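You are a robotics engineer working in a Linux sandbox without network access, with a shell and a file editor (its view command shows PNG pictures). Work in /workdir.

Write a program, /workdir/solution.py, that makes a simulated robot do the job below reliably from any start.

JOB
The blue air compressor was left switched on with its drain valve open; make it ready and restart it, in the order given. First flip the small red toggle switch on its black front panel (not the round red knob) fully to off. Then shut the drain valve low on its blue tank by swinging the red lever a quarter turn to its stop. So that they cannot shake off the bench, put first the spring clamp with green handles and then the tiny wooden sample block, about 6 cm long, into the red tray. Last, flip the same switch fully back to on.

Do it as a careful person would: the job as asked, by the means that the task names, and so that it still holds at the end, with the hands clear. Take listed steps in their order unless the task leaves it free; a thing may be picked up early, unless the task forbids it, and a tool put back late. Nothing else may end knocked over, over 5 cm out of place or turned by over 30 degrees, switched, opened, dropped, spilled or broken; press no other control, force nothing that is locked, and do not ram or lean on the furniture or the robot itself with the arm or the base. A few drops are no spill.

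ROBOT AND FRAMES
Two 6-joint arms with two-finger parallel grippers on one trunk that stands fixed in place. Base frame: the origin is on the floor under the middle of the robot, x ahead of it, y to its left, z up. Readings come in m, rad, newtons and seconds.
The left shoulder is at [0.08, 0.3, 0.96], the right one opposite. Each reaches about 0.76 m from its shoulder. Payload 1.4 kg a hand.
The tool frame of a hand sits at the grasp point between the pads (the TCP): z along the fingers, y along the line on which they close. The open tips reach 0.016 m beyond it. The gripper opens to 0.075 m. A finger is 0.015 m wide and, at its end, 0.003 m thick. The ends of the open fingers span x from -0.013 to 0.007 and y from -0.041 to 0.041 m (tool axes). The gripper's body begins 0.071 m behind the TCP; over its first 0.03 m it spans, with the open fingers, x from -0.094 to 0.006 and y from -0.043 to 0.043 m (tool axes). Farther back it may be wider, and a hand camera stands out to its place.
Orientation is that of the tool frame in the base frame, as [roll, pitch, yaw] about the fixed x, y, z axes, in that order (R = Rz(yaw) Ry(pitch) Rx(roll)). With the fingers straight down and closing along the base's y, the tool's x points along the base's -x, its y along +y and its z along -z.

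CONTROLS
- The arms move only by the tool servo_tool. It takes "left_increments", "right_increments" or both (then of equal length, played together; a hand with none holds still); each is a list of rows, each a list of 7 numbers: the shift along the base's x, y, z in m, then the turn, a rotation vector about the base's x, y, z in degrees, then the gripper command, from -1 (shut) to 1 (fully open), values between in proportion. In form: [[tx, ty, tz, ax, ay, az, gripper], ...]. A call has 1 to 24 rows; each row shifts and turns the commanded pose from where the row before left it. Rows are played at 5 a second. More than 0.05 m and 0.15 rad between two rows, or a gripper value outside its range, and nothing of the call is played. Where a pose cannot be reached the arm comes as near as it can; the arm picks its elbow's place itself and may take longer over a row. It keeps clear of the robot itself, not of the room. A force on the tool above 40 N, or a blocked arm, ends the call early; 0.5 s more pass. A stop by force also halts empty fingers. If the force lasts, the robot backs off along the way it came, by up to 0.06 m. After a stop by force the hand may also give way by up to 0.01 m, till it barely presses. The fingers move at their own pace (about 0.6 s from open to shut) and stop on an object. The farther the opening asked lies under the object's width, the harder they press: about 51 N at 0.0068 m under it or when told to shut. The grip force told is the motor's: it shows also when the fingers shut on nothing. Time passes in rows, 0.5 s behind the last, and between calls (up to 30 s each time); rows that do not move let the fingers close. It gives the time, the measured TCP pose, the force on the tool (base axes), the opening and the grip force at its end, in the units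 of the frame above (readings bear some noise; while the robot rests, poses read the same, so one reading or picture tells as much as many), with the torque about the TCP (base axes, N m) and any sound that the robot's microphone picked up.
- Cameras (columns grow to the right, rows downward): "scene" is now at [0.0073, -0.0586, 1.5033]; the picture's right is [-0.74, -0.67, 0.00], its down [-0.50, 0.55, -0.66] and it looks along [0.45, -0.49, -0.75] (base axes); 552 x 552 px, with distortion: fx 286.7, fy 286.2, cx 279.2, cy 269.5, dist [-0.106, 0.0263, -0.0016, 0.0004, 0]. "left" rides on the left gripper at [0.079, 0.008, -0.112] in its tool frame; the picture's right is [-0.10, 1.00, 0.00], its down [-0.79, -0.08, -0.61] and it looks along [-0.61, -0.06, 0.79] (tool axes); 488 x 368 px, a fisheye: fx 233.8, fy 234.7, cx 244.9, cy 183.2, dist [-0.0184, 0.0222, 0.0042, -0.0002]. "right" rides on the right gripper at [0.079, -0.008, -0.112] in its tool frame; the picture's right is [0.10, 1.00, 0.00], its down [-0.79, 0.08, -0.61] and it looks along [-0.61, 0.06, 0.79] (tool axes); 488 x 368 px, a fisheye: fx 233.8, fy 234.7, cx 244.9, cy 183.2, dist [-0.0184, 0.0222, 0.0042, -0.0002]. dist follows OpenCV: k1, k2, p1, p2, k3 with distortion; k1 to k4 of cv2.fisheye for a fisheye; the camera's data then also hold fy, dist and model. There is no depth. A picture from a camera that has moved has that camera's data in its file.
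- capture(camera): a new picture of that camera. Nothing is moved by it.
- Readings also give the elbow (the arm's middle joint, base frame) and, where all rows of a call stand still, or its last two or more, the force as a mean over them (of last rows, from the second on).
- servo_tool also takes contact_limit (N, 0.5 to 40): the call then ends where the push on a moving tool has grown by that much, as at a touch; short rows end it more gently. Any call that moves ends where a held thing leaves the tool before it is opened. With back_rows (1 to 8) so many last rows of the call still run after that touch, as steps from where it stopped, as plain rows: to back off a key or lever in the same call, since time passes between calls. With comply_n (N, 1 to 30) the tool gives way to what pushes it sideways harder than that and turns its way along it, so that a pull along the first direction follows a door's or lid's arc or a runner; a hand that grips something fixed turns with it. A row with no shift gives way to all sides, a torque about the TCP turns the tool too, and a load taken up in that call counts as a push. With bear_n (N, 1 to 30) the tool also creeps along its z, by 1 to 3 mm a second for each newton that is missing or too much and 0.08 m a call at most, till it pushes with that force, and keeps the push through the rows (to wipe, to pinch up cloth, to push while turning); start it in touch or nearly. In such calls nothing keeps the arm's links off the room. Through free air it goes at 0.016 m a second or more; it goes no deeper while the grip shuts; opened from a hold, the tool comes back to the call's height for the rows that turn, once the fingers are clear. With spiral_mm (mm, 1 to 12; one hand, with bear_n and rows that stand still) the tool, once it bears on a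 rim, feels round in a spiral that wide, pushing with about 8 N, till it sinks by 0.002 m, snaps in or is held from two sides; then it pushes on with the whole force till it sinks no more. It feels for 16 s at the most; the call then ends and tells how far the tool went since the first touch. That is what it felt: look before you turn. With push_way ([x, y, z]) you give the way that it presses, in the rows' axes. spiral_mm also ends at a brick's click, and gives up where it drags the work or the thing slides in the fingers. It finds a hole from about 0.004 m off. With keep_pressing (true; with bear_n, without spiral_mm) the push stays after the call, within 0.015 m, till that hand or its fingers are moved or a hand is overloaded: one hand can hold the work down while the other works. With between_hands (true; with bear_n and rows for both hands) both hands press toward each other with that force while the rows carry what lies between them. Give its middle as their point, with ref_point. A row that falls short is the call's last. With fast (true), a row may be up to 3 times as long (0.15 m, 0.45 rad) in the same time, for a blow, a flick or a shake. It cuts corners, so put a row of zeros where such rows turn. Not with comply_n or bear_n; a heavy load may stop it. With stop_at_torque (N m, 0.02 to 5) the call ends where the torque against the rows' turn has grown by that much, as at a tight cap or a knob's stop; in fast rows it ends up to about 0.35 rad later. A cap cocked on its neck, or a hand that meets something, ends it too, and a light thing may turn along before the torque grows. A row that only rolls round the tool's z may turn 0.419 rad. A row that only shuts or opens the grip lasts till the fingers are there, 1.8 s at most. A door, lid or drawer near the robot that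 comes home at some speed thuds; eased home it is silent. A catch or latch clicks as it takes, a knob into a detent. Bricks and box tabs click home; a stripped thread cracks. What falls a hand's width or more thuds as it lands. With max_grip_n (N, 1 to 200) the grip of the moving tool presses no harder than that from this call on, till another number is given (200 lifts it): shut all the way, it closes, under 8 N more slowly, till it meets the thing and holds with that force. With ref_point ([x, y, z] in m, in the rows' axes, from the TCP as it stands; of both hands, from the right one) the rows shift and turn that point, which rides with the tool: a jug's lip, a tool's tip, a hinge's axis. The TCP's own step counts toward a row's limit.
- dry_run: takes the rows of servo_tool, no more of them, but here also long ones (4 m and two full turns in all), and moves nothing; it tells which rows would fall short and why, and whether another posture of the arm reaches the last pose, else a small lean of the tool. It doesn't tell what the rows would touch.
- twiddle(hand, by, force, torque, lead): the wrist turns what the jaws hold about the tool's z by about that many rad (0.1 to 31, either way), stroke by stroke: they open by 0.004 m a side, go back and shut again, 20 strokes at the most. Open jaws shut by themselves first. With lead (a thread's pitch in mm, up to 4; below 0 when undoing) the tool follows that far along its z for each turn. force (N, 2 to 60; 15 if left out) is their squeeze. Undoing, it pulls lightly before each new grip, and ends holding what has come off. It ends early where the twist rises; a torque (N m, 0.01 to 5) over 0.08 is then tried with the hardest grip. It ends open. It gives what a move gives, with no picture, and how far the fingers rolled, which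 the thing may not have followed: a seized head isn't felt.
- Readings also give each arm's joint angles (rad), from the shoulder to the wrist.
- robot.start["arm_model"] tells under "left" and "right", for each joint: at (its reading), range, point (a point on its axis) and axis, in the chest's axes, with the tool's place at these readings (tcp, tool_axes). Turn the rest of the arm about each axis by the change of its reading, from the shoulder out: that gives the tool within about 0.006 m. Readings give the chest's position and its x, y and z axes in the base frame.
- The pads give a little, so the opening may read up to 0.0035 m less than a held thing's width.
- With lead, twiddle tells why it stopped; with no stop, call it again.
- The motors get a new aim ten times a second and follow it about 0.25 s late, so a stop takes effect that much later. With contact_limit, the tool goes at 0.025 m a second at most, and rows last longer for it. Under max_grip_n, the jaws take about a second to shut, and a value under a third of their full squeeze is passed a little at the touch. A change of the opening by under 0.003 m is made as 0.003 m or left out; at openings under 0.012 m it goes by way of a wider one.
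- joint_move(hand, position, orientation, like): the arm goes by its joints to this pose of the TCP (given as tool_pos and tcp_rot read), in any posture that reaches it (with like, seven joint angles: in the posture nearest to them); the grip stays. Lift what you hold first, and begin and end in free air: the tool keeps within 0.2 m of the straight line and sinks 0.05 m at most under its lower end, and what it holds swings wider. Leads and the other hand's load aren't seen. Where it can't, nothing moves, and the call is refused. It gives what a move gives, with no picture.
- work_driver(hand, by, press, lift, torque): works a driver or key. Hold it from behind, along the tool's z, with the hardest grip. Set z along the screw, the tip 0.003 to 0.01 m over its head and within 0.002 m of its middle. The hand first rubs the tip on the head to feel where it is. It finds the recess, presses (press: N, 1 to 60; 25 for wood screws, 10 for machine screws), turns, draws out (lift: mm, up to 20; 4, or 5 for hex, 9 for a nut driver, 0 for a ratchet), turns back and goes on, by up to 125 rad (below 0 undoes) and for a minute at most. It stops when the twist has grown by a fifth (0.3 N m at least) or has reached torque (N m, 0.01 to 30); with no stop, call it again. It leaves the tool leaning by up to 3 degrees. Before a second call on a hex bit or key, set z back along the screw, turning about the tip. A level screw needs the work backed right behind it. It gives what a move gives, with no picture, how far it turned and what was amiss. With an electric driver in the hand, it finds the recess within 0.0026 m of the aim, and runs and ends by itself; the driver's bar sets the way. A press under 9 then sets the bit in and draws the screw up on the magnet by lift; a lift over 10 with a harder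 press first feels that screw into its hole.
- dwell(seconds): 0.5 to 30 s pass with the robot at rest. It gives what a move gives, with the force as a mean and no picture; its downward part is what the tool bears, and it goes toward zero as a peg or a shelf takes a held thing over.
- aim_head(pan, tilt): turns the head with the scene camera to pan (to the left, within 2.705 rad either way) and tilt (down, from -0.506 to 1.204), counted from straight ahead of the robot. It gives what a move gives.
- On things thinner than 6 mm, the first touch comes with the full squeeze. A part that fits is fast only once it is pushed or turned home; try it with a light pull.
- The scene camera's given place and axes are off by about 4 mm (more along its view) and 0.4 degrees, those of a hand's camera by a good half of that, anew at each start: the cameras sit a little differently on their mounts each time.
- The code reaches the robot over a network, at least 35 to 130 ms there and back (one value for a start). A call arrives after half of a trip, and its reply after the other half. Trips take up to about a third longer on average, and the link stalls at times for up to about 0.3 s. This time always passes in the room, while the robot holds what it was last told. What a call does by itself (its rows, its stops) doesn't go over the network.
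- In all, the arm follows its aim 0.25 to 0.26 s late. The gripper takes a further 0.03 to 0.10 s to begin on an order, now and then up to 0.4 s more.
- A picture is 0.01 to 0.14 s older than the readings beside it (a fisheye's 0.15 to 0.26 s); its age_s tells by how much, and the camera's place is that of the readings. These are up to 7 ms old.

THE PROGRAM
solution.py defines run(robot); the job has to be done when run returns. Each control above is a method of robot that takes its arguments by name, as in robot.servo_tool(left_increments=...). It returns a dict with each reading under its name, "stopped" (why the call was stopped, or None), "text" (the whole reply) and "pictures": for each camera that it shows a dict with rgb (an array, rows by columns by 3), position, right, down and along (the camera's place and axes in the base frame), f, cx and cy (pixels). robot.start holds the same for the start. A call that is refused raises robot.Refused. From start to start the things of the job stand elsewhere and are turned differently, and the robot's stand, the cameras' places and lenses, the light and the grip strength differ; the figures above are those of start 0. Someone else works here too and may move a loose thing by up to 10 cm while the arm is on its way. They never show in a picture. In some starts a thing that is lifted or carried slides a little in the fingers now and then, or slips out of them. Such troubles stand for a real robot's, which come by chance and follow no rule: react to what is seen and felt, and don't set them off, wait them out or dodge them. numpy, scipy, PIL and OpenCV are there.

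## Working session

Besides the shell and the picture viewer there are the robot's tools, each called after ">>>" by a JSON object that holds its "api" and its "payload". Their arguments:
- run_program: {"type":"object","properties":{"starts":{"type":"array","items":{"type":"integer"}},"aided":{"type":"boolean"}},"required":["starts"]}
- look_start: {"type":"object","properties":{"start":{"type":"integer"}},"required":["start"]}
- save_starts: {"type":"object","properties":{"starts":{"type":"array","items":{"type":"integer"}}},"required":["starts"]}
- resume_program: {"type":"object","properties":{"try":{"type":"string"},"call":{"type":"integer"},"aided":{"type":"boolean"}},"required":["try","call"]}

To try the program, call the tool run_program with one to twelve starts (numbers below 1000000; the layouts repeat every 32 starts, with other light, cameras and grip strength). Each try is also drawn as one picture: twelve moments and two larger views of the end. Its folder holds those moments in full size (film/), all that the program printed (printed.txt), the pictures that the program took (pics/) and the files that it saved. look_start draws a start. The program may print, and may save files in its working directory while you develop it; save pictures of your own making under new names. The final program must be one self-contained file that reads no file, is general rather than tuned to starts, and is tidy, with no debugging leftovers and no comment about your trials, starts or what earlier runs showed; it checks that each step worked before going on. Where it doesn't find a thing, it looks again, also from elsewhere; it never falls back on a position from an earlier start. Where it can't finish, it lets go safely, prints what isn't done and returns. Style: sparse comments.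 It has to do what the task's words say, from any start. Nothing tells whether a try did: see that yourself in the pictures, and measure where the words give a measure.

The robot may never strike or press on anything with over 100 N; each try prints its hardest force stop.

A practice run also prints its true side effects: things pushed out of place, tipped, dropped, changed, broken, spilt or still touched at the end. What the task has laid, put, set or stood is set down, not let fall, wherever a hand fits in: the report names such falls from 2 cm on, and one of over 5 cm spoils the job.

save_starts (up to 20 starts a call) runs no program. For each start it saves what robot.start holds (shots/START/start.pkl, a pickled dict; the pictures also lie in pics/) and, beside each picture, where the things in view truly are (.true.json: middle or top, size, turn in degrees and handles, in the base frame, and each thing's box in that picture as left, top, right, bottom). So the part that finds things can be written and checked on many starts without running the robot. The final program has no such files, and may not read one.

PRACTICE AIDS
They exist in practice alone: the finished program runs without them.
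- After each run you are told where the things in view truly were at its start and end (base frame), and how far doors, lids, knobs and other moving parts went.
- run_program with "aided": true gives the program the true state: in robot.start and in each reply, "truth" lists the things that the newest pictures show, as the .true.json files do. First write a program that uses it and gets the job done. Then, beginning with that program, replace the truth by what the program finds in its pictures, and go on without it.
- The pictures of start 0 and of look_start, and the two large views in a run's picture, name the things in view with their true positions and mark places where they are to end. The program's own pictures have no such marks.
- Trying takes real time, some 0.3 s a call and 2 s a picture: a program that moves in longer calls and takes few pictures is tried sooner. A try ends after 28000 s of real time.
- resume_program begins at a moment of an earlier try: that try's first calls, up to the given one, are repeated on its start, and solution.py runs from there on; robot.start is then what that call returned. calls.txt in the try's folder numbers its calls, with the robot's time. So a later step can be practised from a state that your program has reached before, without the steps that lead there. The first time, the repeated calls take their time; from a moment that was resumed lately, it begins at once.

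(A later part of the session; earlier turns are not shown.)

>>> {"api": "run_program", "payload": {"starts": [11,26,14,4,13,2,19,17], "aided": true}}

```text
start 11: the program ran to its end; ended at 295 s after 181 calls; force stops 0; side effects: none; picture: runs/020_start11/film.png
truly, at the start (base frame, m): compressor switch middle [0.731, 0.13, 1.064], turned to 24.0 degrees (shut -24.0, open 24.0); tank drain valve middle [0.737, 0.16, 0.951], turned to 90.0 degrees (shut 0.0, open 90.0); spring clamp middle [0.395, 0.287, 0.89], turned 54.0 degrees; reject tray middle [0.558, 0.005, 0.91], turned 90.0 degrees; oak sample middle [0.4, 0.099, 0.889], turned 125.0 degrees; spring clamp handle middle [0.432, 0.271, 0.89], turned to -0.0 degrees (shut 0.0, open 38.0); nailer trigger middle [0.494, -0.265, 0.906], slid to -0.0 (shut 0.0, open 0.006); brad nailer middle [0.537, -0.245, 0.906], turned 90.0 degrees; nailer safety nose middle [0.44, -0.142, 0.906], slid to -0.0 (shut 0.0, open 0.006); newel block middle [0.53, 0.45, 0.924], turned -10.0 degrees; nailer magazine middle [0.56, -0.151, 0.904], slid to 0.0 (shut 0.0, open 0.11); niche back middle [0.43, -0.6, 0.886], turned -93.0 degrees; nailer magazine catch middle [0.625, -0.136, 0.906], turned to -0.0 degrees (shut 0.0, open 14.0); pulls drawer middle [0.564, -0.073, 0.761], slid to 0.0 (shut 0.0, open 0.328); hinges drawer middle [0.564, 0.543, 0.761], slid to 0.0 (shut 0.0, open 0.328)
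truly, at the end (base frame, m): compressor switch middle [0.731, 0.13, 1.064], turned to 24.0 degrees (shut -24.0, open 24.0); tank drain valve middle [0.738, 0.14, 0.931], turned to -0.0 degrees (shut 0.0, open 90.0); spring clamp middle [0.543, 0.021, 0.894], turned 89.0 degrees; reject tray middle [0.559, 0.007, 0.91], turned 89.0 degrees; oak sample middle [0.502, 0.069, 0.893], turned 89.0 degrees; vise jaw middle [0.32, 0.75, 0.955], slid to 0.0493 (shut 0.0, open 0.1); vise screw middle [0.251, 0.718, 0.888], turned to 3547.5 degrees (shut 0.0, open 7200.0); niche back middle [0.43, -0.6, 0.886], turned -93.0 degrees; brad nailer middle [0.537, -0.245, 0.906], turned 90.0 degrees; nailer trigger middle [0.494, -0.265, 0.906], slid to -0.0 (shut 0.0, open 0.006); staple gun lever middle [0.631, -0.654, 1.004], turned to -0.0 degrees (shut 0.0, open 24.0); newel block middle [0.53, 0.45, 0.924], turned -10.0 degrees; nailer safety nose middle [0.44, -0.142, 0.906], slid to -0.0 (shut 0.0, open 0.006); staple gun middle [0.63, -0.658, 0.927], turned -100.0 degrees
truly, parts that move: compressor switch turns from -24 (shut) to 24 (open) degrees: 24 at the start, -24 to 24 on the way, 24 at the end; tank drain valve turns from 0 (shut) to 90 (open) degrees: 90 at the start, -0 to 90 on the way, -0 at the end; spring clamp handle turns from 0 (shut) to 38 (open) degrees: -0 at the start, -0 to -0 on the way, -0 at the end; nailer trigger slides from 0 (shut) to 6 (open) mm: -0 at the start, -0 to -0 on the way, -0 at the end; nailer safety nose slides from 0 (shut) to 6 (open) mm: -0 at the start, -0 to -0 on the way, -0 at the end; nailer magazine slides from 0 (shut) to 110 (open) mm: 0 at the start, 0 to 0 on the way, 0 at the end; nailer magazine catch turns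 from 0 (shut) to 14 (open) degrees: -0 at the start, -0 to -0 on the way, -0 at the end; pulls drawer slides from 0 (shut) to 328 (open) mm: 0 at the start, 0 to 0 on the way, 0 at the end
Done: switch off
Done: drain valve shut
Done: clamp into the tray
Done: block into the tray
Done: switch on

start 26: the program ran to its end; ended at 909 s after 316 calls; force stops 0; side effects: pinch clamp was dropped, not set down; spring clamp was let fall 7 cm into its place; picture: runs/020_start26/film.png
truly, at the start (base frame, m): compressor switch middle [0.731, 0.13, 1.064], turned to 24.0 degrees (shut -24.0, open 24.0); tank drain valve middle [0.737, 0.16, 0.951], turned to 90.0 degrees (shut 0.0, open 90.0); spring clamp middle [0.446, 0.373, 0.89], turned -5.0 degrees; reject tray middle [0.558, 0.005, 0.91], turned 90.0 degrees; oak sample middle [0.524, 0.211, 0.889], turned 58.0 degrees; spring clamp handle middle [0.451, 0.333, 0.89], turned to -0.0 degrees (shut 0.0, open 38.0); nailer trigger middle [0.494, -0.265, 0.906], slid to -0.0 (shut 0.0, open 0.006); brad nailer middle [0.537, -0.245, 0.906], turned 90.0 degrees; nailer safety nose middle [0.44, -0.142, 0.906], slid to -0.0 (shut 0.0, open 0.006); newel block middle [0.53, 0.45, 0.924], turned -10.0 degrees; nailer magazine middle [0.56, -0.151, 0.904], slid to 0.0 (shut 0.0, open 0.11); niche back middle [0.43, -0.6, 0.886], turned -93.0 degrees; nailer magazine catch middle [0.625, -0.136, 0.906], turned to -0.0 degrees (shut 0.0, open 14.0); pulls drawer middle [0.564, -0.073, 0.761], slid to 0.0 (shut 0.0, open 0.328); hinges drawer middle [0.564, 0.543, 0.761], slid to 0.0 (shut 0.0, open 0.328)
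truly, at the end (base frame, m): compressor switch middle [0.732, 0.13, 1.052], turned to -24.0 degrees (shut -24.0, open 24.0); tank drain valve middle [0.738, 0.14, 0.931], turned to -0.0 degrees (shut 0.0, open 90.0); spring clamp middle [0.613, 0.035, 0.936], turned 98.0 degrees; reject tray middle [0.559, 0.008, 0.91], turned 90.0 degrees; oak sample middle [0.524, 0.211, 0.889], turned 58.0 degrees; vise jaw middle [0.32, 0.75, 0.955], slid to 0.0493 (shut 0.0, open 0.1); vise screw middle [0.251, 0.718, 0.888], turned to 3547.5 degrees (shut 0.0, open 7200.0); niche back middle [0.43, -0.6, 0.886], turned -93.0 degrees; brad nailer middle [0.537, -0.245, 0.906], turned 90.0 degrees; nailer trigger middle [0.494, -0.265, 0.906], slid to -0.0 (shut 0.0, open 0.006); staple gun lever middle [0.631, -0.654, 1.004], turned to -0.0 degrees (shut 0.0, open 24.0); newel block middle [0.53, 0.45, 0.924], turned -10.0 degrees; staple gun middle [0.63, -0.658, 0.927], turned -100.0 degrees; nailer safety nose middle [0.44, -0.142, 0.906], slid to -0.0 (shut 0.0, open 0.006)
truly, parts that move: compressor switch turns from -24 (shut) to 24 (open) degrees: 24 at the start, -24 to 24 on the way, -24 at the end; tank drain valve turns from 0 (shut) to 90 (open) degrees: 90 at the start, -0 to 90 on the way, -0 at the end; spring clamp handle turns from 0 (shut) to 38 (open) degrees: -0 at the start, -0 to -0 on the way, -0 at the end; nailer trigger slides from 0 (shut) to 6 (open) mm: -0 at the start, -0 to -0 on the way, -0 at the end; nailer safety nose slides from 0 (shut) to 6 (open) mm: -0 at the start, -0 to -0 on the way, -0 at the end; nailer magazine slides from 0 (shut) to 110 (open) mm: 0 at the start, 0 to 0 on the way, 0 at the end; nailer magazine catch turns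 from 0 (shut) to 14 (open) degrees: -0 at the start, -0 to -0 on the way, -0 at the end; pulls drawer slides from 0 (shut) to 328 (open) mm: 0 at the start, 0 to 0 on the way, 0 at the end
Done: switch off
Done: drain valve shut
Trying again: the left arm was stopped on its way
Trouble: the clamp was not found
Trouble: the clamp was not found
Trouble: the clamp was not found
Trouble: the clamp was not found
Not done: clamp into the tray, block into the tray, switch on

start 14: the program ran to its end; ended at 383 s after 219 calls; force stops 0; side effects: none; picture: runs/020_start14/film.png
truly, at the start (base frame, m): compressor switch middle [0.731, -0.02, 1.064], turned to 24.0 degrees (shut -24.0, open 24.0); tank drain valve middle [0.737, 0.01, 0.951], turned to 90.0 degrees (shut 0.0, open 90.0); spring clamp middle [0.491, 0.13, 0.89], turned 14.0 degrees; reject tray middle [0.558, -0.145, 0.91], turned 90.0 degrees; oak sample middle [0.392, 0.046, 0.889], turned -131.0 degrees; nailer safety nose middle [0.44, -0.292, 0.906], slid to -0.0 (shut 0.0, open 0.006); nailer trigger middle [0.494, -0.415, 0.906], slid to -0.0 (shut 0.0, open 0.006); brad nailer middle [0.537, -0.395, 0.906], turned 90.0 degrees; newel block middle [0.53, 0.3, 0.924], turned -10.0 degrees; nailer magazine middle [0.56, -0.301, 0.904], slid to 0.0 (shut 0.0, open 0.11); vise screw middle [0.251, 0.568, 0.888], turned to 3547.5 degrees (shut 0.0, open 7200.0); spring clamp handle middle [0.509, 0.093, 0.89], turned to -0.0 degrees (shut 0.0, open 38.0); pulls drawer middle [0.564, -0.223, 0.761], slid to 0.0 (shut 0.0, open 0.328); hinges drawer middle [0.564, 0.393, 0.761], slid to 0.0 (shut 0.0, open 0.328)
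truly, at the end (base frame, m): compressor switch middle [0.731, -0.02, 1.064], turned to 24.0 degrees (shut -24.0, open 24.0); tank drain valve middle [0.738, -0.01, 0.931], turned to -0.0 degrees (shut 0.0, open 90.0); spring clamp middle [0.602, -0.133, 0.894], turned -76.0 degrees; reject tray middle [0.558, -0.145, 0.91], turned 90.0 degrees; oak sample middle [0.527, -0.206, 0.893], turned -90.0 degrees; vise jaw middle [0.32, 0.6, 0.955], slid to 0.0493 (shut 0.0, open 0.1); nailer trigger middle [0.494, -0.415, 0.906], slid to -0.0 (shut 0.0, open 0.006); brad nailer middle [0.537, -0.395, 0.906], turned 90.0 degrees; vise screw middle [0.251, 0.568, 0.888], turned to 3547.5 degrees (shut 0.0, open 7200.0); nailer safety nose middle [0.44, -0.292, 0.906], slid to -0.0 (shut 0.0, open 0.006); nailer magazine middle [0.56, -0.301, 0.904], slid to 0.0 (shut 0.0, open 0.11); newel block middle [0.53, 0.3, 0.924], turned -10.0 degrees; niche back middle [0.43, -0.75, 0.886], turned -93.0 degrees; nailer magazine catch middle [0.625, -0.286, 0.906], turned to -0.0 degrees (shut 0.0, open 14.0)
truly, parts that move: compressor switch turns from -24 (shut) to 24 (open) degrees: 24 at the start, -24 to 24 on the way, 24 at the end; tank drain valve turns from 0 (shut) to 90 (open) degrees: 90 at the start, -0 to 90 on the way, -0 at the end; nailer safety nose slides from 0 (shut) to 6 (open) mm: -0 at the start, -0 to -0 on the way, -0 at the end; nailer trigger slides from 0 (shut) to 6 (open) mm: -0 at the start, -0 to -0 on the way, -0 at the end; nailer magazine slides from 0 (shut) to 110 (open) mm: 0 at the start, 0 to 0 on the way, 0 at the end; vise screw turns from 0 (shut) to 7200 (open) degrees: 3547.5 at the start, 3547.5 to 3547.5 on the way, 3547.5 at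 the end; spring clamp handle turns from 0 (shut) to 38 (open) degrees: -0 at the start, -0 to -0 on the way, -0 at the end; pulls drawer slides from 0 (shut) to 328 (open) mm: 0 at the start, 0 to 0 on the way, 0 at the end
Done: switch off
Done: drain valve shut
Done: clamp into the tray
Done: block into the tray
Done: switch on

start 4: the program ran to its end; ended at 311 s after 181 calls; force stops 0; side effects: none; picture: runs/020_start4/film.png
truly, at the start (base frame, m): compressor switch middle [0.731, 0.08, 1.064], turned to 24.0 degrees (shut -24.0, open 24.0); tank drain valve middle [0.737, 0.11, 0.951], turned to 90.0 degrees (shut 0.0, open 90.0); spring clamp middle [0.484, 0.176, 0.89], turned -139.0 degrees; reject tray middle [0.558, -0.045, 0.91], turned 90.0 degrees; oak sample middle [0.402, -0.033, 0.889], turned -143.0 degrees; nailer safety nose middle [0.44, -0.192, 0.906], slid to -0.0 (shut 0.0, open 0.006); spring clamp handle middle [0.451, 0.2, 0.89], turned to -0.0 degrees (shut 0.0, open 38.0); nailer trigger middle [0.494, -0.315, 0.906], slid to -0.0 (shut 0.0, open 0.006); brad nailer middle [0.537, -0.295, 0.906], turned 90.0 degrees; newel block middle [0.53, 0.4, 0.924], turned -10.0 degrees; nailer magazine middle [0.56, -0.201, 0.904], slid to 0.0 (shut 0.0, open 0.11); pulls drawer middle [0.564, -0.123, 0.761], slid to 0.0 (shut 0.0, open 0.328); nailer magazine catch middle [0.625, -0.186, 0.906], turned to -0.0 degrees (shut 0.0, open 14.0); hinges drawer middle [0.564, 0.493, 0.761], slid to 0.0 (shut 0.0, open 0.328); niche back middle [0.43, -0.65, 0.886], turned -93.0 degrees
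truly, at the end (base frame, m): compressor switch middle [0.731, 0.08, 1.064], turned to 24.0 degrees (shut -24.0, open 24.0); tank drain valve middle [0.738, 0.09, 0.931], turned to -0.0 degrees (shut 0.0, open 90.0); spring clamp middle [0.558, -0.038, 0.894], turned 90.0 degrees; reject tray middle [0.558, -0.045, 0.91], turned 90.0 degrees; oak sample middle [0.518, -0.019, 0.893], turned -89.0 degrees; vise jaw middle [0.32, 0.7, 0.955], slid to 0.0493 (shut 0.0, open 0.1); vise screw middle [0.251, 0.668, 0.888], turned to 3547.5 degrees (shut 0.0, open 7200.0); brad nailer middle [0.537, -0.295, 0.906], turned 90.0 degrees; nailer trigger middle [0.494, -0.315, 0.906], slid to -0.0 (shut 0.0, open 0.006); niche back middle [0.43, -0.65, 0.886], turned -93.0 degrees; newel block middle [0.53, 0.4, 0.924], turned -10.0 degrees; nailer safety nose middle [0.44, -0.192, 0.906], slid to -0.0 (shut 0.0, open 0.006); staple gun lever middle [0.631, -0.704, 1.004], turned to -0.0 degrees (shut 0.0, open 24.0); nailer magazine middle [0.56, -0.201, 0.904], slid to 0.0 (shut 0.0, open 0.11)
truly, parts that move: compressor switch turns from -24 (shut) to 24 (open) degrees: 24 at the start, -24 to 24 on the way, 24 at the end; tank drain valve turns from 0 (shut) to 90 (open) degrees: 90 at the start, -0 to 90 on the way, -0 at the end; nailer safety nose slides from 0 (shut) to 6 (open) mm: -0 at the start, -0 to -0 on the way, -0 at the end; spring clamp handle turns from 0 (shut) to 38 (open) degrees: -0 at the start, -0 to -0 on the way, -0 at the end; nailer trigger slides from 0 (shut) to 6 (open) mm: -0 at the start, -0 to -0 on the way, -0 at the end; nailer magazine slides from 0 (shut) to 110 (open) mm: 0 at the start, 0 to 0 on the way, 0 at the end; pulls drawer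 slides from 0 (shut) to 328 (open) mm: 0 at the start, 0 to 0 on the way, 0 at the end; nailer magazine catch turns from 0 (shut) to 14 (open) degrees: -0 at the start, -0 to -0 on the way, -0 at the end
Done: switch off
Done: drain valve shut
Done: clamp into the tray
Done: block into the tray
Done: switch on

start 13: the program ran to its end; ended at 337 s after 196 calls; force stops 0; side effects: none; picture: runs/020_start13/film.png
truly, at the start (base frame, m): compressor switch middle [0.731, -0.07, 1.064], turned to 24.0 degrees (shut -24.0, open 24.0); tank drain valve middle [0.737, -0.04, 0.951], turned to 90.0 degrees (shut 0.0, open 90.0); spring clamp middle [0.39, 0.114, 0.89], turned 62.0 degrees; reject tray middle [0.558, -0.195, 0.91], turned 90.0 degrees; oak sample middle [0.434, -0.184, 0.889], turned 71.0 degrees; vise screw middle [0.251, 0.518, 0.888], turned to 3547.5 degrees (shut 0.0, open 7200.0); spring clamp handle middle [0.429, 0.102, 0.89], turned to -0.0 degrees (shut 0.0, open 38.0); newel block middle [0.53, 0.25, 0.924], turned -10.0 degrees; brad nailer middle [0.537, -0.445, 0.906], turned 90.0 degrees; nailer magazine middle [0.56, -0.351, 0.904], slid to 0.0 (shut 0.0, open 0.11); vise jaw middle [0.32, 0.55, 0.955], slid to 0.0493 (shut 0.0, open 0.1); pulls drawer middle [0.564, -0.273, 0.761], slid to 0.0 (shut 0.0, open 0.328); hinges drawer middle [0.564, 0.343, 0.761], slid to 0.0 (shut 0.0, open 0.328)
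truly, at the end (base frame, m): compressor switch middle [0.731, -0.07, 1.064], turned to 24.0 degrees (shut -24.0, open 24.0); tank drain valve middle [0.738, -0.06, 0.931], turned to -0.0 degrees (shut 0.0, open 90.0); spring clamp middle [0.603, -0.188, 0.894], turned -77.0 degrees; reject tray middle [0.558, -0.195, 0.91], turned 90.0 degrees; oak sample middle [0.531, -0.234, 0.893], turned 89.0 degrees; vise jaw middle [0.32, 0.55, 0.955], slid to 0.0493 (shut 0.0, open 0.1); vise screw middle [0.251, 0.518, 0.888], turned to 3547.5 degrees (shut 0.0, open 7200.0); nailer trigger middle [0.494, -0.465, 0.906], slid to -0.0 (shut 0.0, open 0.006); brad nailer middle [0.537, -0.445, 0.906], turned 90.0 degrees; nailer magazine middle [0.56, -0.351, 0.904], slid to 0.0 (shut 0.0, open 0.11); newel block middle [0.53, 0.25, 0.924], turned -10.0 degrees; nailer magazine catch middle [0.625, -0.336, 0.906], turned to -0.0 degrees (shut 0.0, open 14.0); niche back middle [0.43, -0.8, 0.886], turned -93.0 degrees; mixing cup middle [0.42, 0.86, 0.93], turned -90.0 degrees
truly, parts that move: compressor switch turns from -24 (shut) to 24 (open) degrees: 24 at the start, -24 to 24 on the way, 24 at the end; tank drain valve turns from 0 (shut) to 90 (open) degrees: 90 at the start, -0 to 90 on the way, -0 at the end; vise screw turns from 0 (shut) to 7200 (open) degrees: 3547.5 at the start, 3547.5 to 3547.5 on the way, 3547.5 at the end; spring clamp handle turns from 0 (shut) to 38 (open) degrees: -0 at the start, -0 to -0 on the way, -0 at the end; nailer magazine slides from 0 (shut) to 110 (open) mm: 0 at the start, 0 to 0 on the way, 0 at the end; vise jaw slides from 0 (shut) to 100 (open) mm: 49.3 at the start, 49.3 to 49.3 on the way, 49.3 at the end; pulls drawer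 slides from 0 (shut) to 328 (open) mm: 0 at the start, 0 to 0 on the way, 0 at the end; hinges drawer slides from 0 (shut) to 328 (open) mm: 0 at the start, 0 to 0 on the way, 0 at the end
Done: switch off
Done: drain valve shut
Done: clamp into the tray
Done: block into the tray
Done: switch on

start 2: the program ran to its end; ended at 559 s after 265 calls; force stops 0; side effects: pinch clamp was dropped, not set down; spring clamp was let fall 7 cm into its place; picture: runs/020_start2/film.png
truly, at the start (base frame, m): compressor switch middle [0.731, 0.03, 1.064], turned to 24.0 degrees (shut -24.0, open 24.0); tank drain valve middle [0.737, 0.06, 0.951], turned to 90.0 degrees (shut 0.0, open 90.0); spring clamp middle [0.493, 0.161, 0.89], turned -113.0 degrees; reject tray middle [0.558, -0.095, 0.91], turned 90.0 degrees; oak sample middle [0.409, -0.001, 0.889], turned 176.0 degrees; nailer safety nose middle [0.44, -0.242, 0.906], slid to -0.0 (shut 0.0, open 0.006); spring clamp handle middle [0.454, 0.168, 0.89], turned to -0.0 degrees (shut 0.0, open 38.0); brad nailer middle [0.537, -0.345, 0.906], turned 90.0 degrees; newel block middle [0.53, 0.35, 0.924], turned -10.0 degrees; nailer magazine middle [0.56, -0.251, 0.904], slid to 0.0 (shut 0.0, open 0.11); pulls drawer middle [0.564, -0.173, 0.761], slid to 0.0 (shut 0.0, open 0.328); hinges drawer middle [0.564, 0.443, 0.761], slid to 0.0 (shut 0.0, open 0.328); nailer magazine catch middle [0.625, -0.236, 0.906], turned to -0.0 degrees (shut 0.0, open 14.0); niche back middle [0.43, -0.7, 0.886], turned -93.0 degrees
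truly, at the end (base frame, m): compressor switch middle [0.731, 0.03, 1.052], turned to -24.0 degrees (shut -24.0, open 24.0); tank drain valve middle [0.737, 0.041, 0.931], turned to -0.0 degrees (shut 0.0, open 90.0); spring clamp middle [0.534, 0.089, 0.89], turned -149.0 degrees; reject tray middle [0.559, -0.096, 0.91], turned 90.0 degrees; oak sample middle [0.409, -0.001, 0.889], turned 176.0 degrees; vise jaw middle [0.32, 0.65, 0.955], slid to 0.0493 (shut 0.0, open 0.1); vise screw middle [0.251, 0.618, 0.888], turned to 3547.5 degrees (shut 0.0, open 7200.0); nailer trigger middle [0.494, -0.365, 0.906], slid to -0.0 (shut 0.0, open 0.006); brad nailer middle [0.537, -0.345, 0.906], turned 90.0 degrees; nailer safety nose middle [0.44, -0.242, 0.906], slid to -0.0 (shut 0.0, open 0.006); newel block middle [0.53, 0.35, 0.924], turned -10.0 degrees; niche back middle [0.43, -0.7, 0.886], turned -93.0 degrees; nailer magazine middle [0.56, -0.251, 0.904], slid to 0.0 (shut 0.0, open 0.11); staple gun lever middle [0.631, -0.754, 1.004], turned to -0.0 degrees (shut 0.0, open 24.0); nailer magazine catch middle [0.625, -0.236, 0.906], turned to -0.0 degrees (shut 0.0, open 14.0)
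truly, parts that move: compressor switch turns from -24 (shut) to 24 (open) degrees: 24 at the start, -24 to 24 on the way, -24 at the end; tank drain valve turns from 0 (shut) to 90 (open) degrees: 90 at the start, -0 to 90 on the way, -0 at the end; nailer safety nose slides from 0 (shut) to 6 (open) mm: -0 at the start, -0 to -0 on the way, -0 at the end; spring clamp handle turns from 0 (shut) to 38 (open) degrees: -0 at the start, -0 to -0 on the way, -0 at the end; nailer magazine slides from 0 (shut) to 110 (open) mm: 0 at the start, 0 to 0 on the way, 0 at the end; pulls drawer slides from 0 (shut) to 328 (open) mm: 0 at the start, 0 to 0 on the way, 0 at the end; hinges drawer slides from 0 (shut) to 328 (open) mm: 0 at the start, 0 to 0 on the way, 0 at the end; nailer magazine catch turns from 0 (shut) to 14 (open) degrees: -0 at the start, -0 to -0 on the way, -0 at the end
Done: switch off
Done: drain valve shut
Trying again: the clamp is out of reach
Trying again: the clamp is out of reach
Trying again: the clamp is out of reach
Trying again: the clamp is out of reach
Trying again: the clamp is out of reach
Trying again: the clamp is out of reach
Trying again: the clamp is out of reach
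Trying again: the clamp is out of reach
Trying again: the clamp is out of reach
Trouble: the clamp did not get into the tray
Trying again: the clamp is out of reach
Trying again: the clamp is out of reach
Trying again: the clamp is out of reach
Trying again: the clamp is out of reach
Trying again: the clamp is out of reach
Trying again: the clamp is out of reach
Trying again: the clamp is out of reach
Trying again: the clamp is out of reach
Trying again: the clamp is out of reach
Trying again: the clamp is out of reach
Trouble: the clamp did not get into the tray
Trying again: the clamp is out of reach
Trying again: the clamp is out of reach
Trying again: the clamp is out of reach
Trying again: the clamp is out of reach
Trying again: the clamp is out of reach
Trying again: the clamp is out of reach
Trying again: the clamp is out of reach
Trying again: the clamp is out of reach
Trying again: the clamp is out of reach
Trying again: the clamp is out of reach
Trouble: the clamp did not get into the tray
Trying again: the clamp is out of reach
Trying again: the clamp is out of reach
Trying again: the clamp is out of reach
Trying again: the clamp is out of reach
Trying again: the clamp is out of reach
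Trying again: the clamp is out of reach
Trying again: the clamp is out of reach
Trying again: the clamp is out of reach
Trying again: the clamp is out of reach
Trying again: the clamp is out of reach
Trouble: the clamp did not get into the tray
Not done: clamp into the tray, block into the tray, switch on

start 19: the program ran to its end; ended at 364 s after 210 calls; force stops 0; side effects: none; picture: runs/020_start19/film.png
truly, at the start (base frame, m): compressor switch middle [0.681, -0.02, 1.064], turned to 24.0 degrees (shut -24.0, open 24.0); tank drain valve middle [0.687, 0.01, 0.951], turned to 90.0 degrees (shut 0.0, open 90.0); spring clamp middle [0.456, 0.108, 0.89], turned 47.0 degrees; reject tray middle [0.508, -0.145, 0.91], turned 90.0 degrees; oak sample middle [0.335, -0.146, 0.889], turned -42.0 degrees; newel block middle [0.48, 0.3, 0.924], turned -10.0 degrees; nailer trigger middle [0.444, -0.415, 0.906], slid to -0.0 (shut 0.0, open 0.006); brad nailer middle [0.487, -0.395, 0.906], turned 90.0 degrees; nailer safety nose middle [0.39, -0.292, 0.906], slid to -0.0 (shut 0.0, open 0.006); vise jaw middle [0.27, 0.6, 0.955], slid to 0.0493 (shut 0.0, open 0.1); spring clamp handle middle [0.491, 0.087, 0.89], turned to -0.0 degrees (shut 0.0, open 38.0); vise screw middle [0.201, 0.568, 0.888], turned to 3547.5 degrees (shut 0.0, open 7200.0); nailer magazine middle [0.51, -0.301, 0.904], slid to 0.0 (shut 0.0, open 0.11); niche back middle [0.38, -0.75, 0.886], turned -93.0 degrees; hinges drawer middle [0.514, 0.393, 0.761], slid to 0.0 (shut 0.0, open 0.328); safety valve ring middle [0.675, 0.17, 1.058], slid to -0.0 (shut 0.0, open 0.008)
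truly, at the end (base frame, m): compressor switch middle [0.681, -0.02, 1.064], turned to 24.0 degrees (shut -24.0, open 24.0); tank drain valve middle [0.688, -0.01, 0.931], turned to -0.0 degrees (shut 0.0, open 90.0); spring clamp middle [0.515, -0.144, 0.894], turned -120.0 degrees; reject tray middle [0.508, -0.145, 0.91], turned 90.0 degrees; oak sample middle [0.531, -0.208, 0.893], turned 74.0 degrees; vise jaw middle [0.27, 0.6, 0.955], slid to 0.0493 (shut 0.0, open 0.1); nailer trigger middle [0.444, -0.415, 0.906], slid to -0.0 (shut 0.0, open 0.006); brad nailer middle [0.487, -0.395, 0.906], turned 90.0 degrees; nailer safety nose middle [0.39, -0.292, 0.906], slid to -0.0 (shut 0.0, open 0.006); vise screw middle [0.201, 0.568, 0.888], turned to 3547.5 degrees (shut 0.0, open 7200.0); newel block middle [0.48, 0.3, 0.924], turned -10.0 degrees; nailer magazine middle [0.51, -0.301, 0.904], slid to 0.0 (shut 0.0, open 0.11); nailer magazine catch middle [0.575, -0.286, 0.906], turned to -0.0 degrees (shut 0.0, open 14.0); niche back middle [0.38, -0.75, 0.886], turned -93.0 degrees; staple gun lever middle [0.581, -0.804, 1.004], turned to -0.0 degrees (shut 0.0, open 24.0)
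truly, parts that move: compressor switch turns from -24 (shut) to 24 (open) degrees: 24 at the start, -24 to 24 on the way, 24 at the end; tank drain valve turns from 0 (shut) to 90 (open) degrees: 90 at the start, -0 to 90 on the way, -0 at the end; nailer trigger slides from 0 (shut) to 6 (open) mm: -0 at the start, -0 to -0 on the way, -0 at the end; nailer safety nose slides from 0 (shut) to 6 (open) mm: -0 at the start, -0 to -0 on the way, -0 at the end; vise jaw slides from 0 (shut) to 100 (open) mm: 49.3 at the start, 49.3 to 49.3 on the way, 49.3 at the end; spring clamp handle turns from 0 (shut) to 38 (open) degrees: -0 at the start, -0 to -0 on the way, -0 at the end; vise screw turns from 0 (shut) to 7200 (open) degrees: 3547.5 at the start, 3547.5 to 3547.5 on the way, 3547.5 at the end; nailer magazine slides from 0 (shut) to 110 (open) mm: 0 at the start, 0 to 0 on the way, 0 at the end
Done: switch off
Done: drain valve shut
Done: clamp into the tray
Done: block into the tray
Done: switch on

start 17: the program ran to its end; ended at 310 s after 175 calls; force stops 0; side effects: none; picture: runs/020_start17/film.png
truly, at the start (base frame, m): tank drain valve middle [0.55, 0.705, 0.951], turned to 90.0 degrees (shut 0.0, open 90.0); spring clamp middle [0.25, 0.494, 0.89], turned -49.0 degrees; reject tray middle [0.532, 0.469, 0.91], turned 135.0 degrees; oak sample middle [0.39, 0.427, 0.889], turned -120.0 degrees; spring clamp handle middle [0.226, 0.462, 0.89], turned to -0.0 degrees (shut 0.0, open 38.0); nailer safety nose middle [0.553, 0.282, 0.906], slid to -0.0 (shut 0.0, open 0.006); pulls drawer middle [0.592, 0.418, 0.761], slid to 0.0 (shut 0.0, open 0.328); nailer magazine middle [0.643, 0.36, 0.904], slid to 0.0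 (shut 0.0, open 0.11); nailer trigger middle [0.678, 0.233, 0.906], slid to -0.0 (shut 0.0, open 0.006); brad nailer middle [0.694, 0.277, 0.906], turned 135.0 degrees; nailer magazine catch middle [0.68, 0.416, 0.906], turned to -0.0 degrees (shut 0.0, open 14.0)
truly, at the end (base frame, m): compressor switch middle [0.567, 0.68, 1.064], turned to 24.0 degrees (shut -24.0, open 24.0); tank drain valve middle [0.564, 0.692, 0.931], turned to -0.0 degrees (shut 0.0, open 90.0); spring clamp middle [0.524, 0.431, 0.894], turned 167.0 degrees; reject tray middle [0.532, 0.469, 0.91], turned 135.0 degrees; oak sample middle [0.516, 0.527, 0.893], turned 149.0 degrees; newel block middle [0.198, 0.764, 0.924], turned 35.0 degrees; vise jaw middle [-0.162, 0.828, 0.955], slid to 0.0493 (shut 0.0, open 0.1); vise screw middle [-0.189, 0.756, 0.888], turned to 3547.5 degrees (shut 0.0, open 7200.0); safety valve ring middle [0.428, 0.809, 1.058], slid to -0.0 (shut 0.0, open 0.008)
truly, parts that move: tank drain valve turns from 0 (shut) to 90 (open) degrees: 90 at the start, -0 to 90 on the way, -0 at the end; spring clamp handle turns from 0 (shut) to 38 (open) degrees: -0 at the start, -0 to -0 on the way, -0 at the end; nailer safety nose slides from 0 (shut) to 6 (open) mm: -0 at the start, -0 to -0 on the way, -0 at the end; pulls drawer slides from 0 (shut) to 328 (open) mm: 0 at the start, 0 to 0 on the way, 0 at the end; nailer magazine slides from 0 (shut) to 110 (open) mm: 0 at the start, 0 to 0 on the way, 0 at the end; nailer trigger slides from 0 (shut) to 6 (open) mm: -0 at the start, -0 to -0 on the way, -0 at the end; nailer magazine catch turns from 0 (shut) to 14 (open) degrees: -0 at the start, -0 to -0 on the way, -0 at the end; vise jaw slides from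 0 (shut) to 100 (open) mm: 49.3 at the start, 49.3 to 49.3 on the way, 49.3 at the end
Done: switch off
Done: drain valve shut
Done: clamp into the tray
Done: block into the tray
Done: switch on
```

```bash
cd /workdir; cat dev/tr.sh; grep -v "capture\|spot timber" runs/020_start26/trace.txt | awk '/carry clamp/{f=1} f' | head -60 | cut -c1-210
```

```text
#!/bin/bash
# tr.sh run [from to]: short trace
f=$(ls -d /workdir/runs/$1* | head -1)/trace.txt
if [ -n "$2" ]; then awk -F'[][ ]+' -v a=$2 -v b=$3 '$2>=a && $2<=b' $f | grep -v capture | cut -c1-175
else grep -v ' go \|capture\|travel\|twist' $f | sed 's/ \[ *-\?[0-9]*\.\( \+-\?[0-9]*\.\)\{5\}\] dp/ dp/' | cut -c1-150; fi
[ 87 124.4] carry clamp left cost 5.44 pick 0.20 lay inf (best 1.65) lean 0 tilt 0 width 0.041  RELAY
[ 87 124.4]  travel left 2 cost 0.10 margin 0.030
[ 88 140.1]   go l 0 [ 0.8 -0.9 -0.4] 0.2 deg moved [-852.  850. -669.  884.   -4.  211.] lag [  1.  14. -13.   6.  -1.   7.]
[ 90 141.1] look clamp left 0.97 marks 6 [23. 13.  1. 10. 41. 27.] dp [-2.  3. -6.] change [-3. -5.  0.] off -4 2 0
[ 90 141.1]  travel left 3 cost 0.26 margin 0.004
[ 91 143.4]   go l 0 [ 0.3 -1.5 -0.5] 0.1 deg moved [ -43.  267. -193.  144.  -34.  -22.] lag [  1.  15. -15.   9.  -3.  -1.]
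[ 93 144.4] look clamp left 0.98 marks 6 [24. 13. -3.  3. 43. 30.] dp [-1.  4. -5.] change [ 0. -0. -0.] off -4 2 0
[ 94 145.8]   go l 0 [ 0.6 -0.5  0.4] 0.1 deg moved [ 1. 43. -6. 12. -2. -2.] lag [  2.  14. -10.   6.  -5.   1.]
[ 95 147.2]   go l 0 [-5.1  0.6 -2. ] 1.0 deg moved [ 2. 60. 20.  3. -3.  2.] lag [ -0.  17. -10.   1.  -3.   1.]
[ 96 148.1]   go l 0 [ 2.7  0.1 -1.9] 0.4 deg moved [ -3.   9. -19. -14.  -1.  -2.] lag [ 1. 11. -7. -1.  0.  3.]
[ 97 149.1]   go l 1 [ 1.5 -0.   0.7] 0.5 deg moved [ 1. -8.  4.  3.  3.  2.] lag [ 1. -9. -2.  8.  5.  3.]
[ 98 150.6] gripped clamp 0.0411 [-1. -1.  1.] [-2.   0.1 -0.2]
[ 99 152.6]   go l 0 [ 1.  -0.6  2. ] 0.4 deg moved [  -1. -260.   -7.    2.    2.   -1.] lag [  2. -10.   1.  -2.   0.   3.]
[ 99 152.6] lifted clamp 0.0411
[ 99 152.6]  travel left 4 cost 0.14 margin 0.020
[100 157.6]   go l 0 [-2.   0.  -3.5] 0.9 deg moved [-404. -285.  525. -188.    2. 1431.] lag [ -2.   7.  -6. -11.  -9.   6.]
[101 158.6]   go l 1 [-1.2  0.1 -2.1] 0.7 deg moved [-0. -1. -3.  1. -3.  5.] lag [ -3. -16.  -5. -18. -13.   5.]
[102 160.1]   go l 0 [ 2.4 -1.5 -1.5] 0.4 deg moved [ -5. 156.  -0. -17.  -9.  -2.] lag [ 1.  6. -4. -7. -8.  5.]
[103 161.1]   go l 0 [-1.1 -0.3 -0.9] 0.6 deg moved [ 5. -4. -1. 17. 12.  3.] lag [  4. -13.  -1.  -1.  -1.   3.]
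[104 162.3]   go l 0 [3.2 2.3 7.1] 1.6 deg moved [  1.  62.   4. -14. -21.  -1.] lag [ 2. 29. -3.  1.  6. -5.]
[104 162.3] down 0.0411 [2. 3. 2.] [-4.9  1.5  1.8]
[106 166.0]   go l 0 [-0.3 -1.   2. ] 0.8 deg moved [   1. -230.   -1.   -0.   10.   -4.] lag [ 1. -6.  0.  0. -2.  1.]
[106 166.0]  travel left 2 cost 0.01 margin 0.066
[107 167.1]   go l 0 [-0.2 -0.3  1.7] 0.4 deg moved [  0. -54.  -1.   3.  -4.   6.] lag [-0. -5.  3. -2. -8.  1.]
[109 168.2] look clamp left 0.98 marks 6 [23. 17. -8. 21. 38. 36.] dp [-1.  3. -6.] change [-1.  1. -1.] off -3 4 0
[109 168.2] carry clamp left cost 3.42 pick 1.17 lay 2.25 (best 1.65) lean -32 tilt 11 width 0.041  
[109 168.2]  travel left 3 cost 0.20 margin 0.030
[111 179.5]   go l 0 [-0.6 -0.1 -4.8] 1.1 deg moved [  -45.     3.    28.   -30.  -554. -3181.] lag [  5.   5.  -3. -11.   0.   4.]
[113 180.6] look clamp left 1.11 marks 5 [ 30.  23. -14.  25.  41.  47.] dp [-3.  6. -8.] change [ 3.  0. -0.] off 0 4 -0
[113 180.6]  travel left 2 cost 0.37 margin 0.000
[114 182.4]   go l 0 [-0.2  1.  -4.1] 0.6 deg moved [  3. 166.   2. -19.   3.   5.] lag [  3.  12. -11.  -4.   3.  -0.]
[115 183.4]   go l 1 [-0.5  0.  -1.2] 0.5 deg moved [ -3.  -0. -12.  16.   0. -12.] lag [  5. -14.  -6.  -8.   6.   7.]
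[117 184.5] look clamp left 1.11 marks 5 [ 35.  23. -23.  31.  50.  57.] dp [-3.  7. -6.] change [1. 0. 0.] off 1 5 0
[118 186.1]   go l 0 [-0.1 -0.5 -1.9] 0.4 deg moved [-6. 50.  5. -7. -9. -4.] lag [  2.   7.   2. -10.  -3.   5.]
[119 187.2]   go l 0 [ 1.  -0.7  0.2] 0.3 deg moved [-0. 62.  4. -8. -2.  0.] lag [ 5. 11.  2. -6. -0.  7.]
[120 188.2]   go l 0 [-0.3  0.8 -0.2] 0.2 deg moved [ 4. -1.  1.  5.  4.  2.] lag [ 2. 12.  1. -4.  0.  8.]
[121 189.7] gripped clamp 0.0415 [-1.  1. -0.] [-1.3  0.3  0.6]
[122 191.6]    ! servo_tool {'stopped in row 7 (left hand)': 'the held thing left the tool; the commanded pose is now the measured one'} stopped in row 7 (left hand): the held thing left the tool; the commanded
[122 191.6] STOPPED stopped in row 7 (left hand): the held thing left the tool; the commanded pose is now the measured one
[122 191.6] lifted clamp 0.0
[123 192.4]  travel left 2 cost 0.11 margin 0.033
[124 196.5]   go l 0 [-0.3  0.3  2.5] 0.5 deg moved [1310. -644.  338. -764.  555. 1531.] lag [ 3. -6.  3. -3.  3.  5.]
[127 198.6] spot tray [1. 0. 0. 0.] off 3 3 -1
[127 198.6] spot block [0. 0. 0. 0.] 
[127 198.6] spot clamp [0.95 0.95 0.   0.  ] off 4 7 -1
[127 198.6] carry clamp left cost 3.40 pick 1.17 lay 2.23 (best 1.64) lean -32 tilt 11 width 0.041  
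[127 198.6]  travel left 2 cost 0.11 margin 0.038
[128 214.8]   go l 0 [-0.1  1.6 -2.1] 0.6 deg moved [-1421.   533.  -200.   614.  -543. -1337.] lag [ -3.  10. -10.   1.  -7.  -7.]
[130 215.9] look clamp left 1.11 marks 6 [ 34.  28. -24.  36.  40.  42.] dp [-1.  7. -8.] change [-2. -1.  1.] off 2 6 1
[130 215.9]  travel left 3 cost 0.39 margin 0.000
[131 218.5]   go l 0 [ 2.2 -0.3  1.1] 0.8 deg moved [ 73. 183. -22. -41.  15.  64.] lag [  2.  15. -13.   6.   0.   3.]
[133 219.6] look clamp left 1.11 marks 6 [ 31.  29. -25.  34.  40.  43.] dp [-2.  7. -7.] change [ 0. -0.  0.] off 3 6 1
[134 220.9]   go l 0 [ 0.1 -0.4 -0.8] 0.3 deg moved [ 1. 53. -9. 20.  1.  0.] lag [ 1. 10. -9.  4. -2. -1.]
[135 222.1]   go l 0 [ 1.1 -1.1 -0. ] 0.3 deg moved [-1. 66.  3. -8. -2. -5.] lag [ 2. 10.  1. -1. -4.  1.]
[136 223.1]   go l 0 [-0.4  0.8 -0.6] 0.2 deg moved [ 4. -1.  3.  4.  1.  4.] lag [-0. 10. -1.  1. -6. -2.]
[137 224.6] gripped clamp 0.0411 [-0.  1. -1.] [ 0.6 -1.   1.1]
[138 226.5]   go l 0 [-2.4  0.9 -3.8] 0.9 deg moved [  -0. -279.    6.    5.    0.    3.] lag [  1. -10.  -9.  -1.  -4.  -3.]
[138 226.5] lifted clamp 0.0411
[138 226.5] berth [0.015 0.015 0.   ] 4.78
[138 226.5]  travel left 3 cost 0.17 margin 0.022
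```

```bash
cd /workdir; grep -v "capture\|spot timber" runs/020_start2/trace.txt | awk '/carry clamp/{f=1} f' | head -70 | cut -c1-210
```

```text
[ 89 122.9] carry clamp right cost 4.72 pick 2.20 lay 2.52 (best 0.90) lean -40 tilt -11 width 0.041  
[ 89 122.9]  travel right 3 cost 0.16 margin 0.029
[ 91 141.0]   go r 0 [-5.8  4.   4.5] 0.8 deg moved [1253.  958. -634.  158. -223. -303.] lag [  0.  21. -15.   4.  -4.  -1.]
[ 93 142.0] look clamp right 1.10 marks 5 [ 19. -24.  -7.  -9. -23. -28.] dp [-8. 10. 17.] change [0. 2. 1.] off -1 11 0
[ 93 142.0]  travel right 2 cost 0.25 margin 0.004
[ 94 144.1]   go r 0 [-1.   6.3  0.5] 0.7 deg moved [  14.  465. -543.  238.   26.   40.] lag [  1.  -4.  26. -10.   5.   7.]
[ 95 145.1]   go r 1 [ -3.4  -2.3 -13.8] 1.6 deg moved [ -7. -12.  64. -22.   1.   5.] lag [ -5. -24.   3.  -3.   4.   5.]
[ 96 146.1]   go r 2 [ 1.2 -0.   6. ] 0.6 deg moved [ -3. -17. -31.  10.   1.   4.] lag [ -4. -17.  -3.   2.   2.   0.]
[ 97 147.0]   go r 3 [ 0.4  0.3 -2.2] 0.4 deg moved [ 2. 16. -3.  2.  1. -1.] lag [-5.  1. 16. -9. -1. -6.]
[ 99 148.1] look clamp right 1.12 marks 5 [ 22. -11.  11. -44. -10. -25.] dp [-5. 15.  8.] change [ 3.  1. -1.] off 2 12 -1
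[100 149.8]   go r 0 [-1.2 -0.1  0.9] 0.2 deg moved [  0.  10. -22.  33.   3.  15.] lag [-7. 10. -0.  4. -3. -2.]
[101 150.9]   go r 0 [-1.3 -0.3  1.8] 0.1 deg moved [-1. 41.  0.  2. -3. -3.] lag [-8. 17. -5.  1. -4. -4.]
[102 151.9]   go r 0 [ 0.8 -0.3  0.1] 0.2 deg moved [ -3.  14. -20.   9.  -2.  -1.] lag [ -6.   9.  10. -14.  -3.  -4.]
[103 153.4] gripped clamp 0.0414 [ 2. -1.  0.] [-3.8 -3.2  1.6]
[104 156.0]    ! servo_tool {'stopped in row 6 (right hand)': 'the held thing left the tool; the commanded pose is now the measured one'} stopped in row 6 (right hand): the held thing left the tool; the command
[104 156.0] STOPPED stopped in row 6 (right hand): the held thing left the tool; the commanded pose is now the measured one
[104 156.0] lifted clamp 0.0
[105 156.7]  travel right 3 cost 0.16 margin 0.039
[106 162.3]   go r 0 [-1.4  2.2  3.9] 0.4 deg moved [-1254. -1306.  1160.  -365.   237.   273.] lag [-13. -11.  13. -12.  -8.   1.]
[109 164.4] spot tray [1. 0. 0. 0.] off -3 8 -0
[109 164.4] spot block [1. 1. 1. 1.] off -3 7 -0
[109 164.4] spot clamp [0.94 0.   0.   0.  ] off 22 -30 0
[109 164.4] lookout left 0.29 [-0.69  0.73  0.52  1.38 -0.12  1.71]
[109 164.4]  travel left 3 cost 0.19 margin 0.056
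[111 182.4]   go l 0 [ 3.  -0.  -2.4] 0.1 deg moved [-1462.  1224. -1232.   821.  -113.  1709.] lag [-7.  4. -5. 13. -7.  1.]
[113 183.5] look clamp left 1.11 marks 6 [  8.  13.  10.  22. -22.  15.] dp [  1.   9. -12.] change [ 0. -0. -0.] off 23 -30 -0
[113 183.5] lookout left 0.12 [-0.69  0.73  0.51  1.39 -0.12  1.71]
[113 183.5]  travel left 2 cost 0.01 margin 0.049
[114 189.0]   go l 0 [-0.4 -0.3 -5.6] 0.7 deg moved [-11. -18.   6.  40.  12. -15.] lag [ -7. -19. -10.  12.   2.  -6.]
[116 190.1] look clamp left 1.11 marks 6 [  9.  14.  10.  23. -23.  16.] dp [  1.  10. -12.] change [-0.  0.  0.] off 22 -30 -0
[116 190.1] lookout left 0.12 [-0.69  0.73  0.52  1.38 -0.12  1.71]
[116 190.1]  travel left 2 cost 0.01 margin 0.051
[117 195.2]   go l 0 [ 1.8 -3.2 10.1] 1.6 deg moved [ -2.  -5. -33.  -0.   2.  -3.] lag [ -5. -24.  32. -16.   3.  -7.]
[119 196.2] look clamp left 1.11 marks 6 [  9.  14.   9.  24. -22.  17.] dp [  2.  10. -12.] change [-0. -0.  0.] off 22 -30 -0
[119 196.2] lookout left 0.12 [-0.69  0.73  0.52  1.38 -0.12  1.71]
[119 196.2]  travel left 2 cost 0.01 margin 0.056
[120 202.2]   go l 0 [-1.6 -1.  -7.3] 0.8 deg moved [ -1.  -4.  60. -15.  -1.  -2.] lag [ -2. -27.  15. -10.   2.  -5.]
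[122 203.2] look clamp left 1.12 marks 6 [  8.  15.   9.  23. -22.  16.] dp [  1.  10. -13.] change [-0. -0. -0.] off 22 -30 -0
[122 203.2] lookout left 0.12 [-0.69  0.73  0.52  1.38 -0.12  1.71]
[122 203.2]  travel left 2 cost 0.01 margin 0.049
[123 208.4]   go l 0 [-2.6  2.5  0.6] 0.6 deg moved [  4.  -8. -19.  22.   1.  -2.] lag [  3. -19.   6.  -1.  -0.  -1.]
[125 209.5] look clamp left 1.11 marks 6 [  6.  15.   8.  23. -20.  16.] dp [  1.   8. -12.] change [ 0.  0. -0.] off 23 -30 -0
[125 209.5] lookout left 0.12 [-0.69  0.73  0.51  1.39 -0.12  1.71]
[125 209.5]  travel left 2 cost 0.01 margin 0.056
[126 215.4]   go l 0 [ 2.  -0.4 -5.6] 0.4 deg moved [  5.  18.  -2. -18.  -1.   6.] lag [ 1.  4.  5. -6. -6.  1.]
[128 216.5] look clamp left 1.11 marks 6 [  4.  14.   6.  25. -21.  15.] dp [ -0.   7. -11.] change [-0. -0.  0.] off 22 -30 -0
[128 216.5] lookout left 0.12 [-0.69  0.73  0.52  1.38 -0.12  1.71]
[128 216.5]  travel left 2 cost 0.01 margin 0.052
[129 222.7]   go l 0 [-0.2  1.1  1.9] 0.4 deg moved [ -2. -10.  -5.  11.  -9.  -1.] lag [  1. -22.  16.  -4.  -0.   1.]
[131 223.9] look clamp left 1.11 marks 6 [  6.  16.   6.  24. -23.  16.] dp [  1.   8. -12.] change [ 0.  0. -0.] off 23 -30 -0
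[131 223.9] lookout left 0.12 [-0.69  0.73  0.52  1.38 -0.12  1.71]
[131 223.9]  travel left 2 cost 0.01 margin 0.056
[132 229.5]   go l 0 [-0.7 -0.1 -0.1] 0.2 deg moved [-2. -4. 11. -7.  6. -0.] lag [  3. -23.  18. -11.   6.   1.]
[134 230.6] look clamp left 1.12 marks 6 [  7.  16.   5.  26. -22.  15.] dp [  1.   9. -12.] change [-0. -0. -0.] off 22 -30 -0
[134 230.6] lookout left 0.12 [-0.69  0.73  0.52  1.38 -0.12  1.71]
[134 230.6]  travel left 2 cost 0.01 margin 0.054
[135 236.0]   go l 0 [-0.2  0.6  1.8] 0.1 deg moved [ -1.   0. -11.   3.  -1.  -1.] lag [  0. -19.  13. -11.   3.  -0.]
[137 237.1] look clamp left 1.11 marks 6 [  8.  16.   5.  25. -21.  16.] dp [  1.   9. -12.] change [0. 0. 0.] off 22 -30 -0
[137 237.1]  travel left 3 cost 0.19 margin 0.057
[139 244.6]   go l 0 [-2.8 -5.1  2.5] 0.9 deg moved [ 1470. -1253.  1251.  -841.   127. -1711.] lag [ 3.  3. -1. -8. -3. -5.]
[145 250.5] spot tray [1. 0. 0. 0.] off -2 8 -0
[145 250.5] spot clamp [0.9  0.89 0.   0.  ] off 23 -30 0
[145 250.5] spot block [1. 1. 1. 1.] off -3 6 -0
[148 260.5] spot tray [1. 0. 0. 0.] off -2 8 -0
[148 260.5] spot block [1. 1. 1. 1.] off -3 6 -0
[148 260.5] spot clamp [0.89 0.89 0.   0.  ] off 23 -29 -0
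[148 260.5] lookout left 0.29 [-0.69  0.73  0.51  1.39 -0.12  1.71]
[148 260.5]  travel left 3 cost 0.19 margin 0.056
[150 279.4]   go l 0 [-0.3 -4.5  0.5] 0.1 deg moved [-1477.  1275. -1284.   853.  -131.  1703.] lag [  3.  -9.  33. -13.   0.   9.]
[152 280.5] look clamp left 1.12 marks 6 [ 10.  16.   4.  26. -21.  16.] dp [  2.  10. -12.] change [-0. -1.  0.] off 23 -30 -0
```

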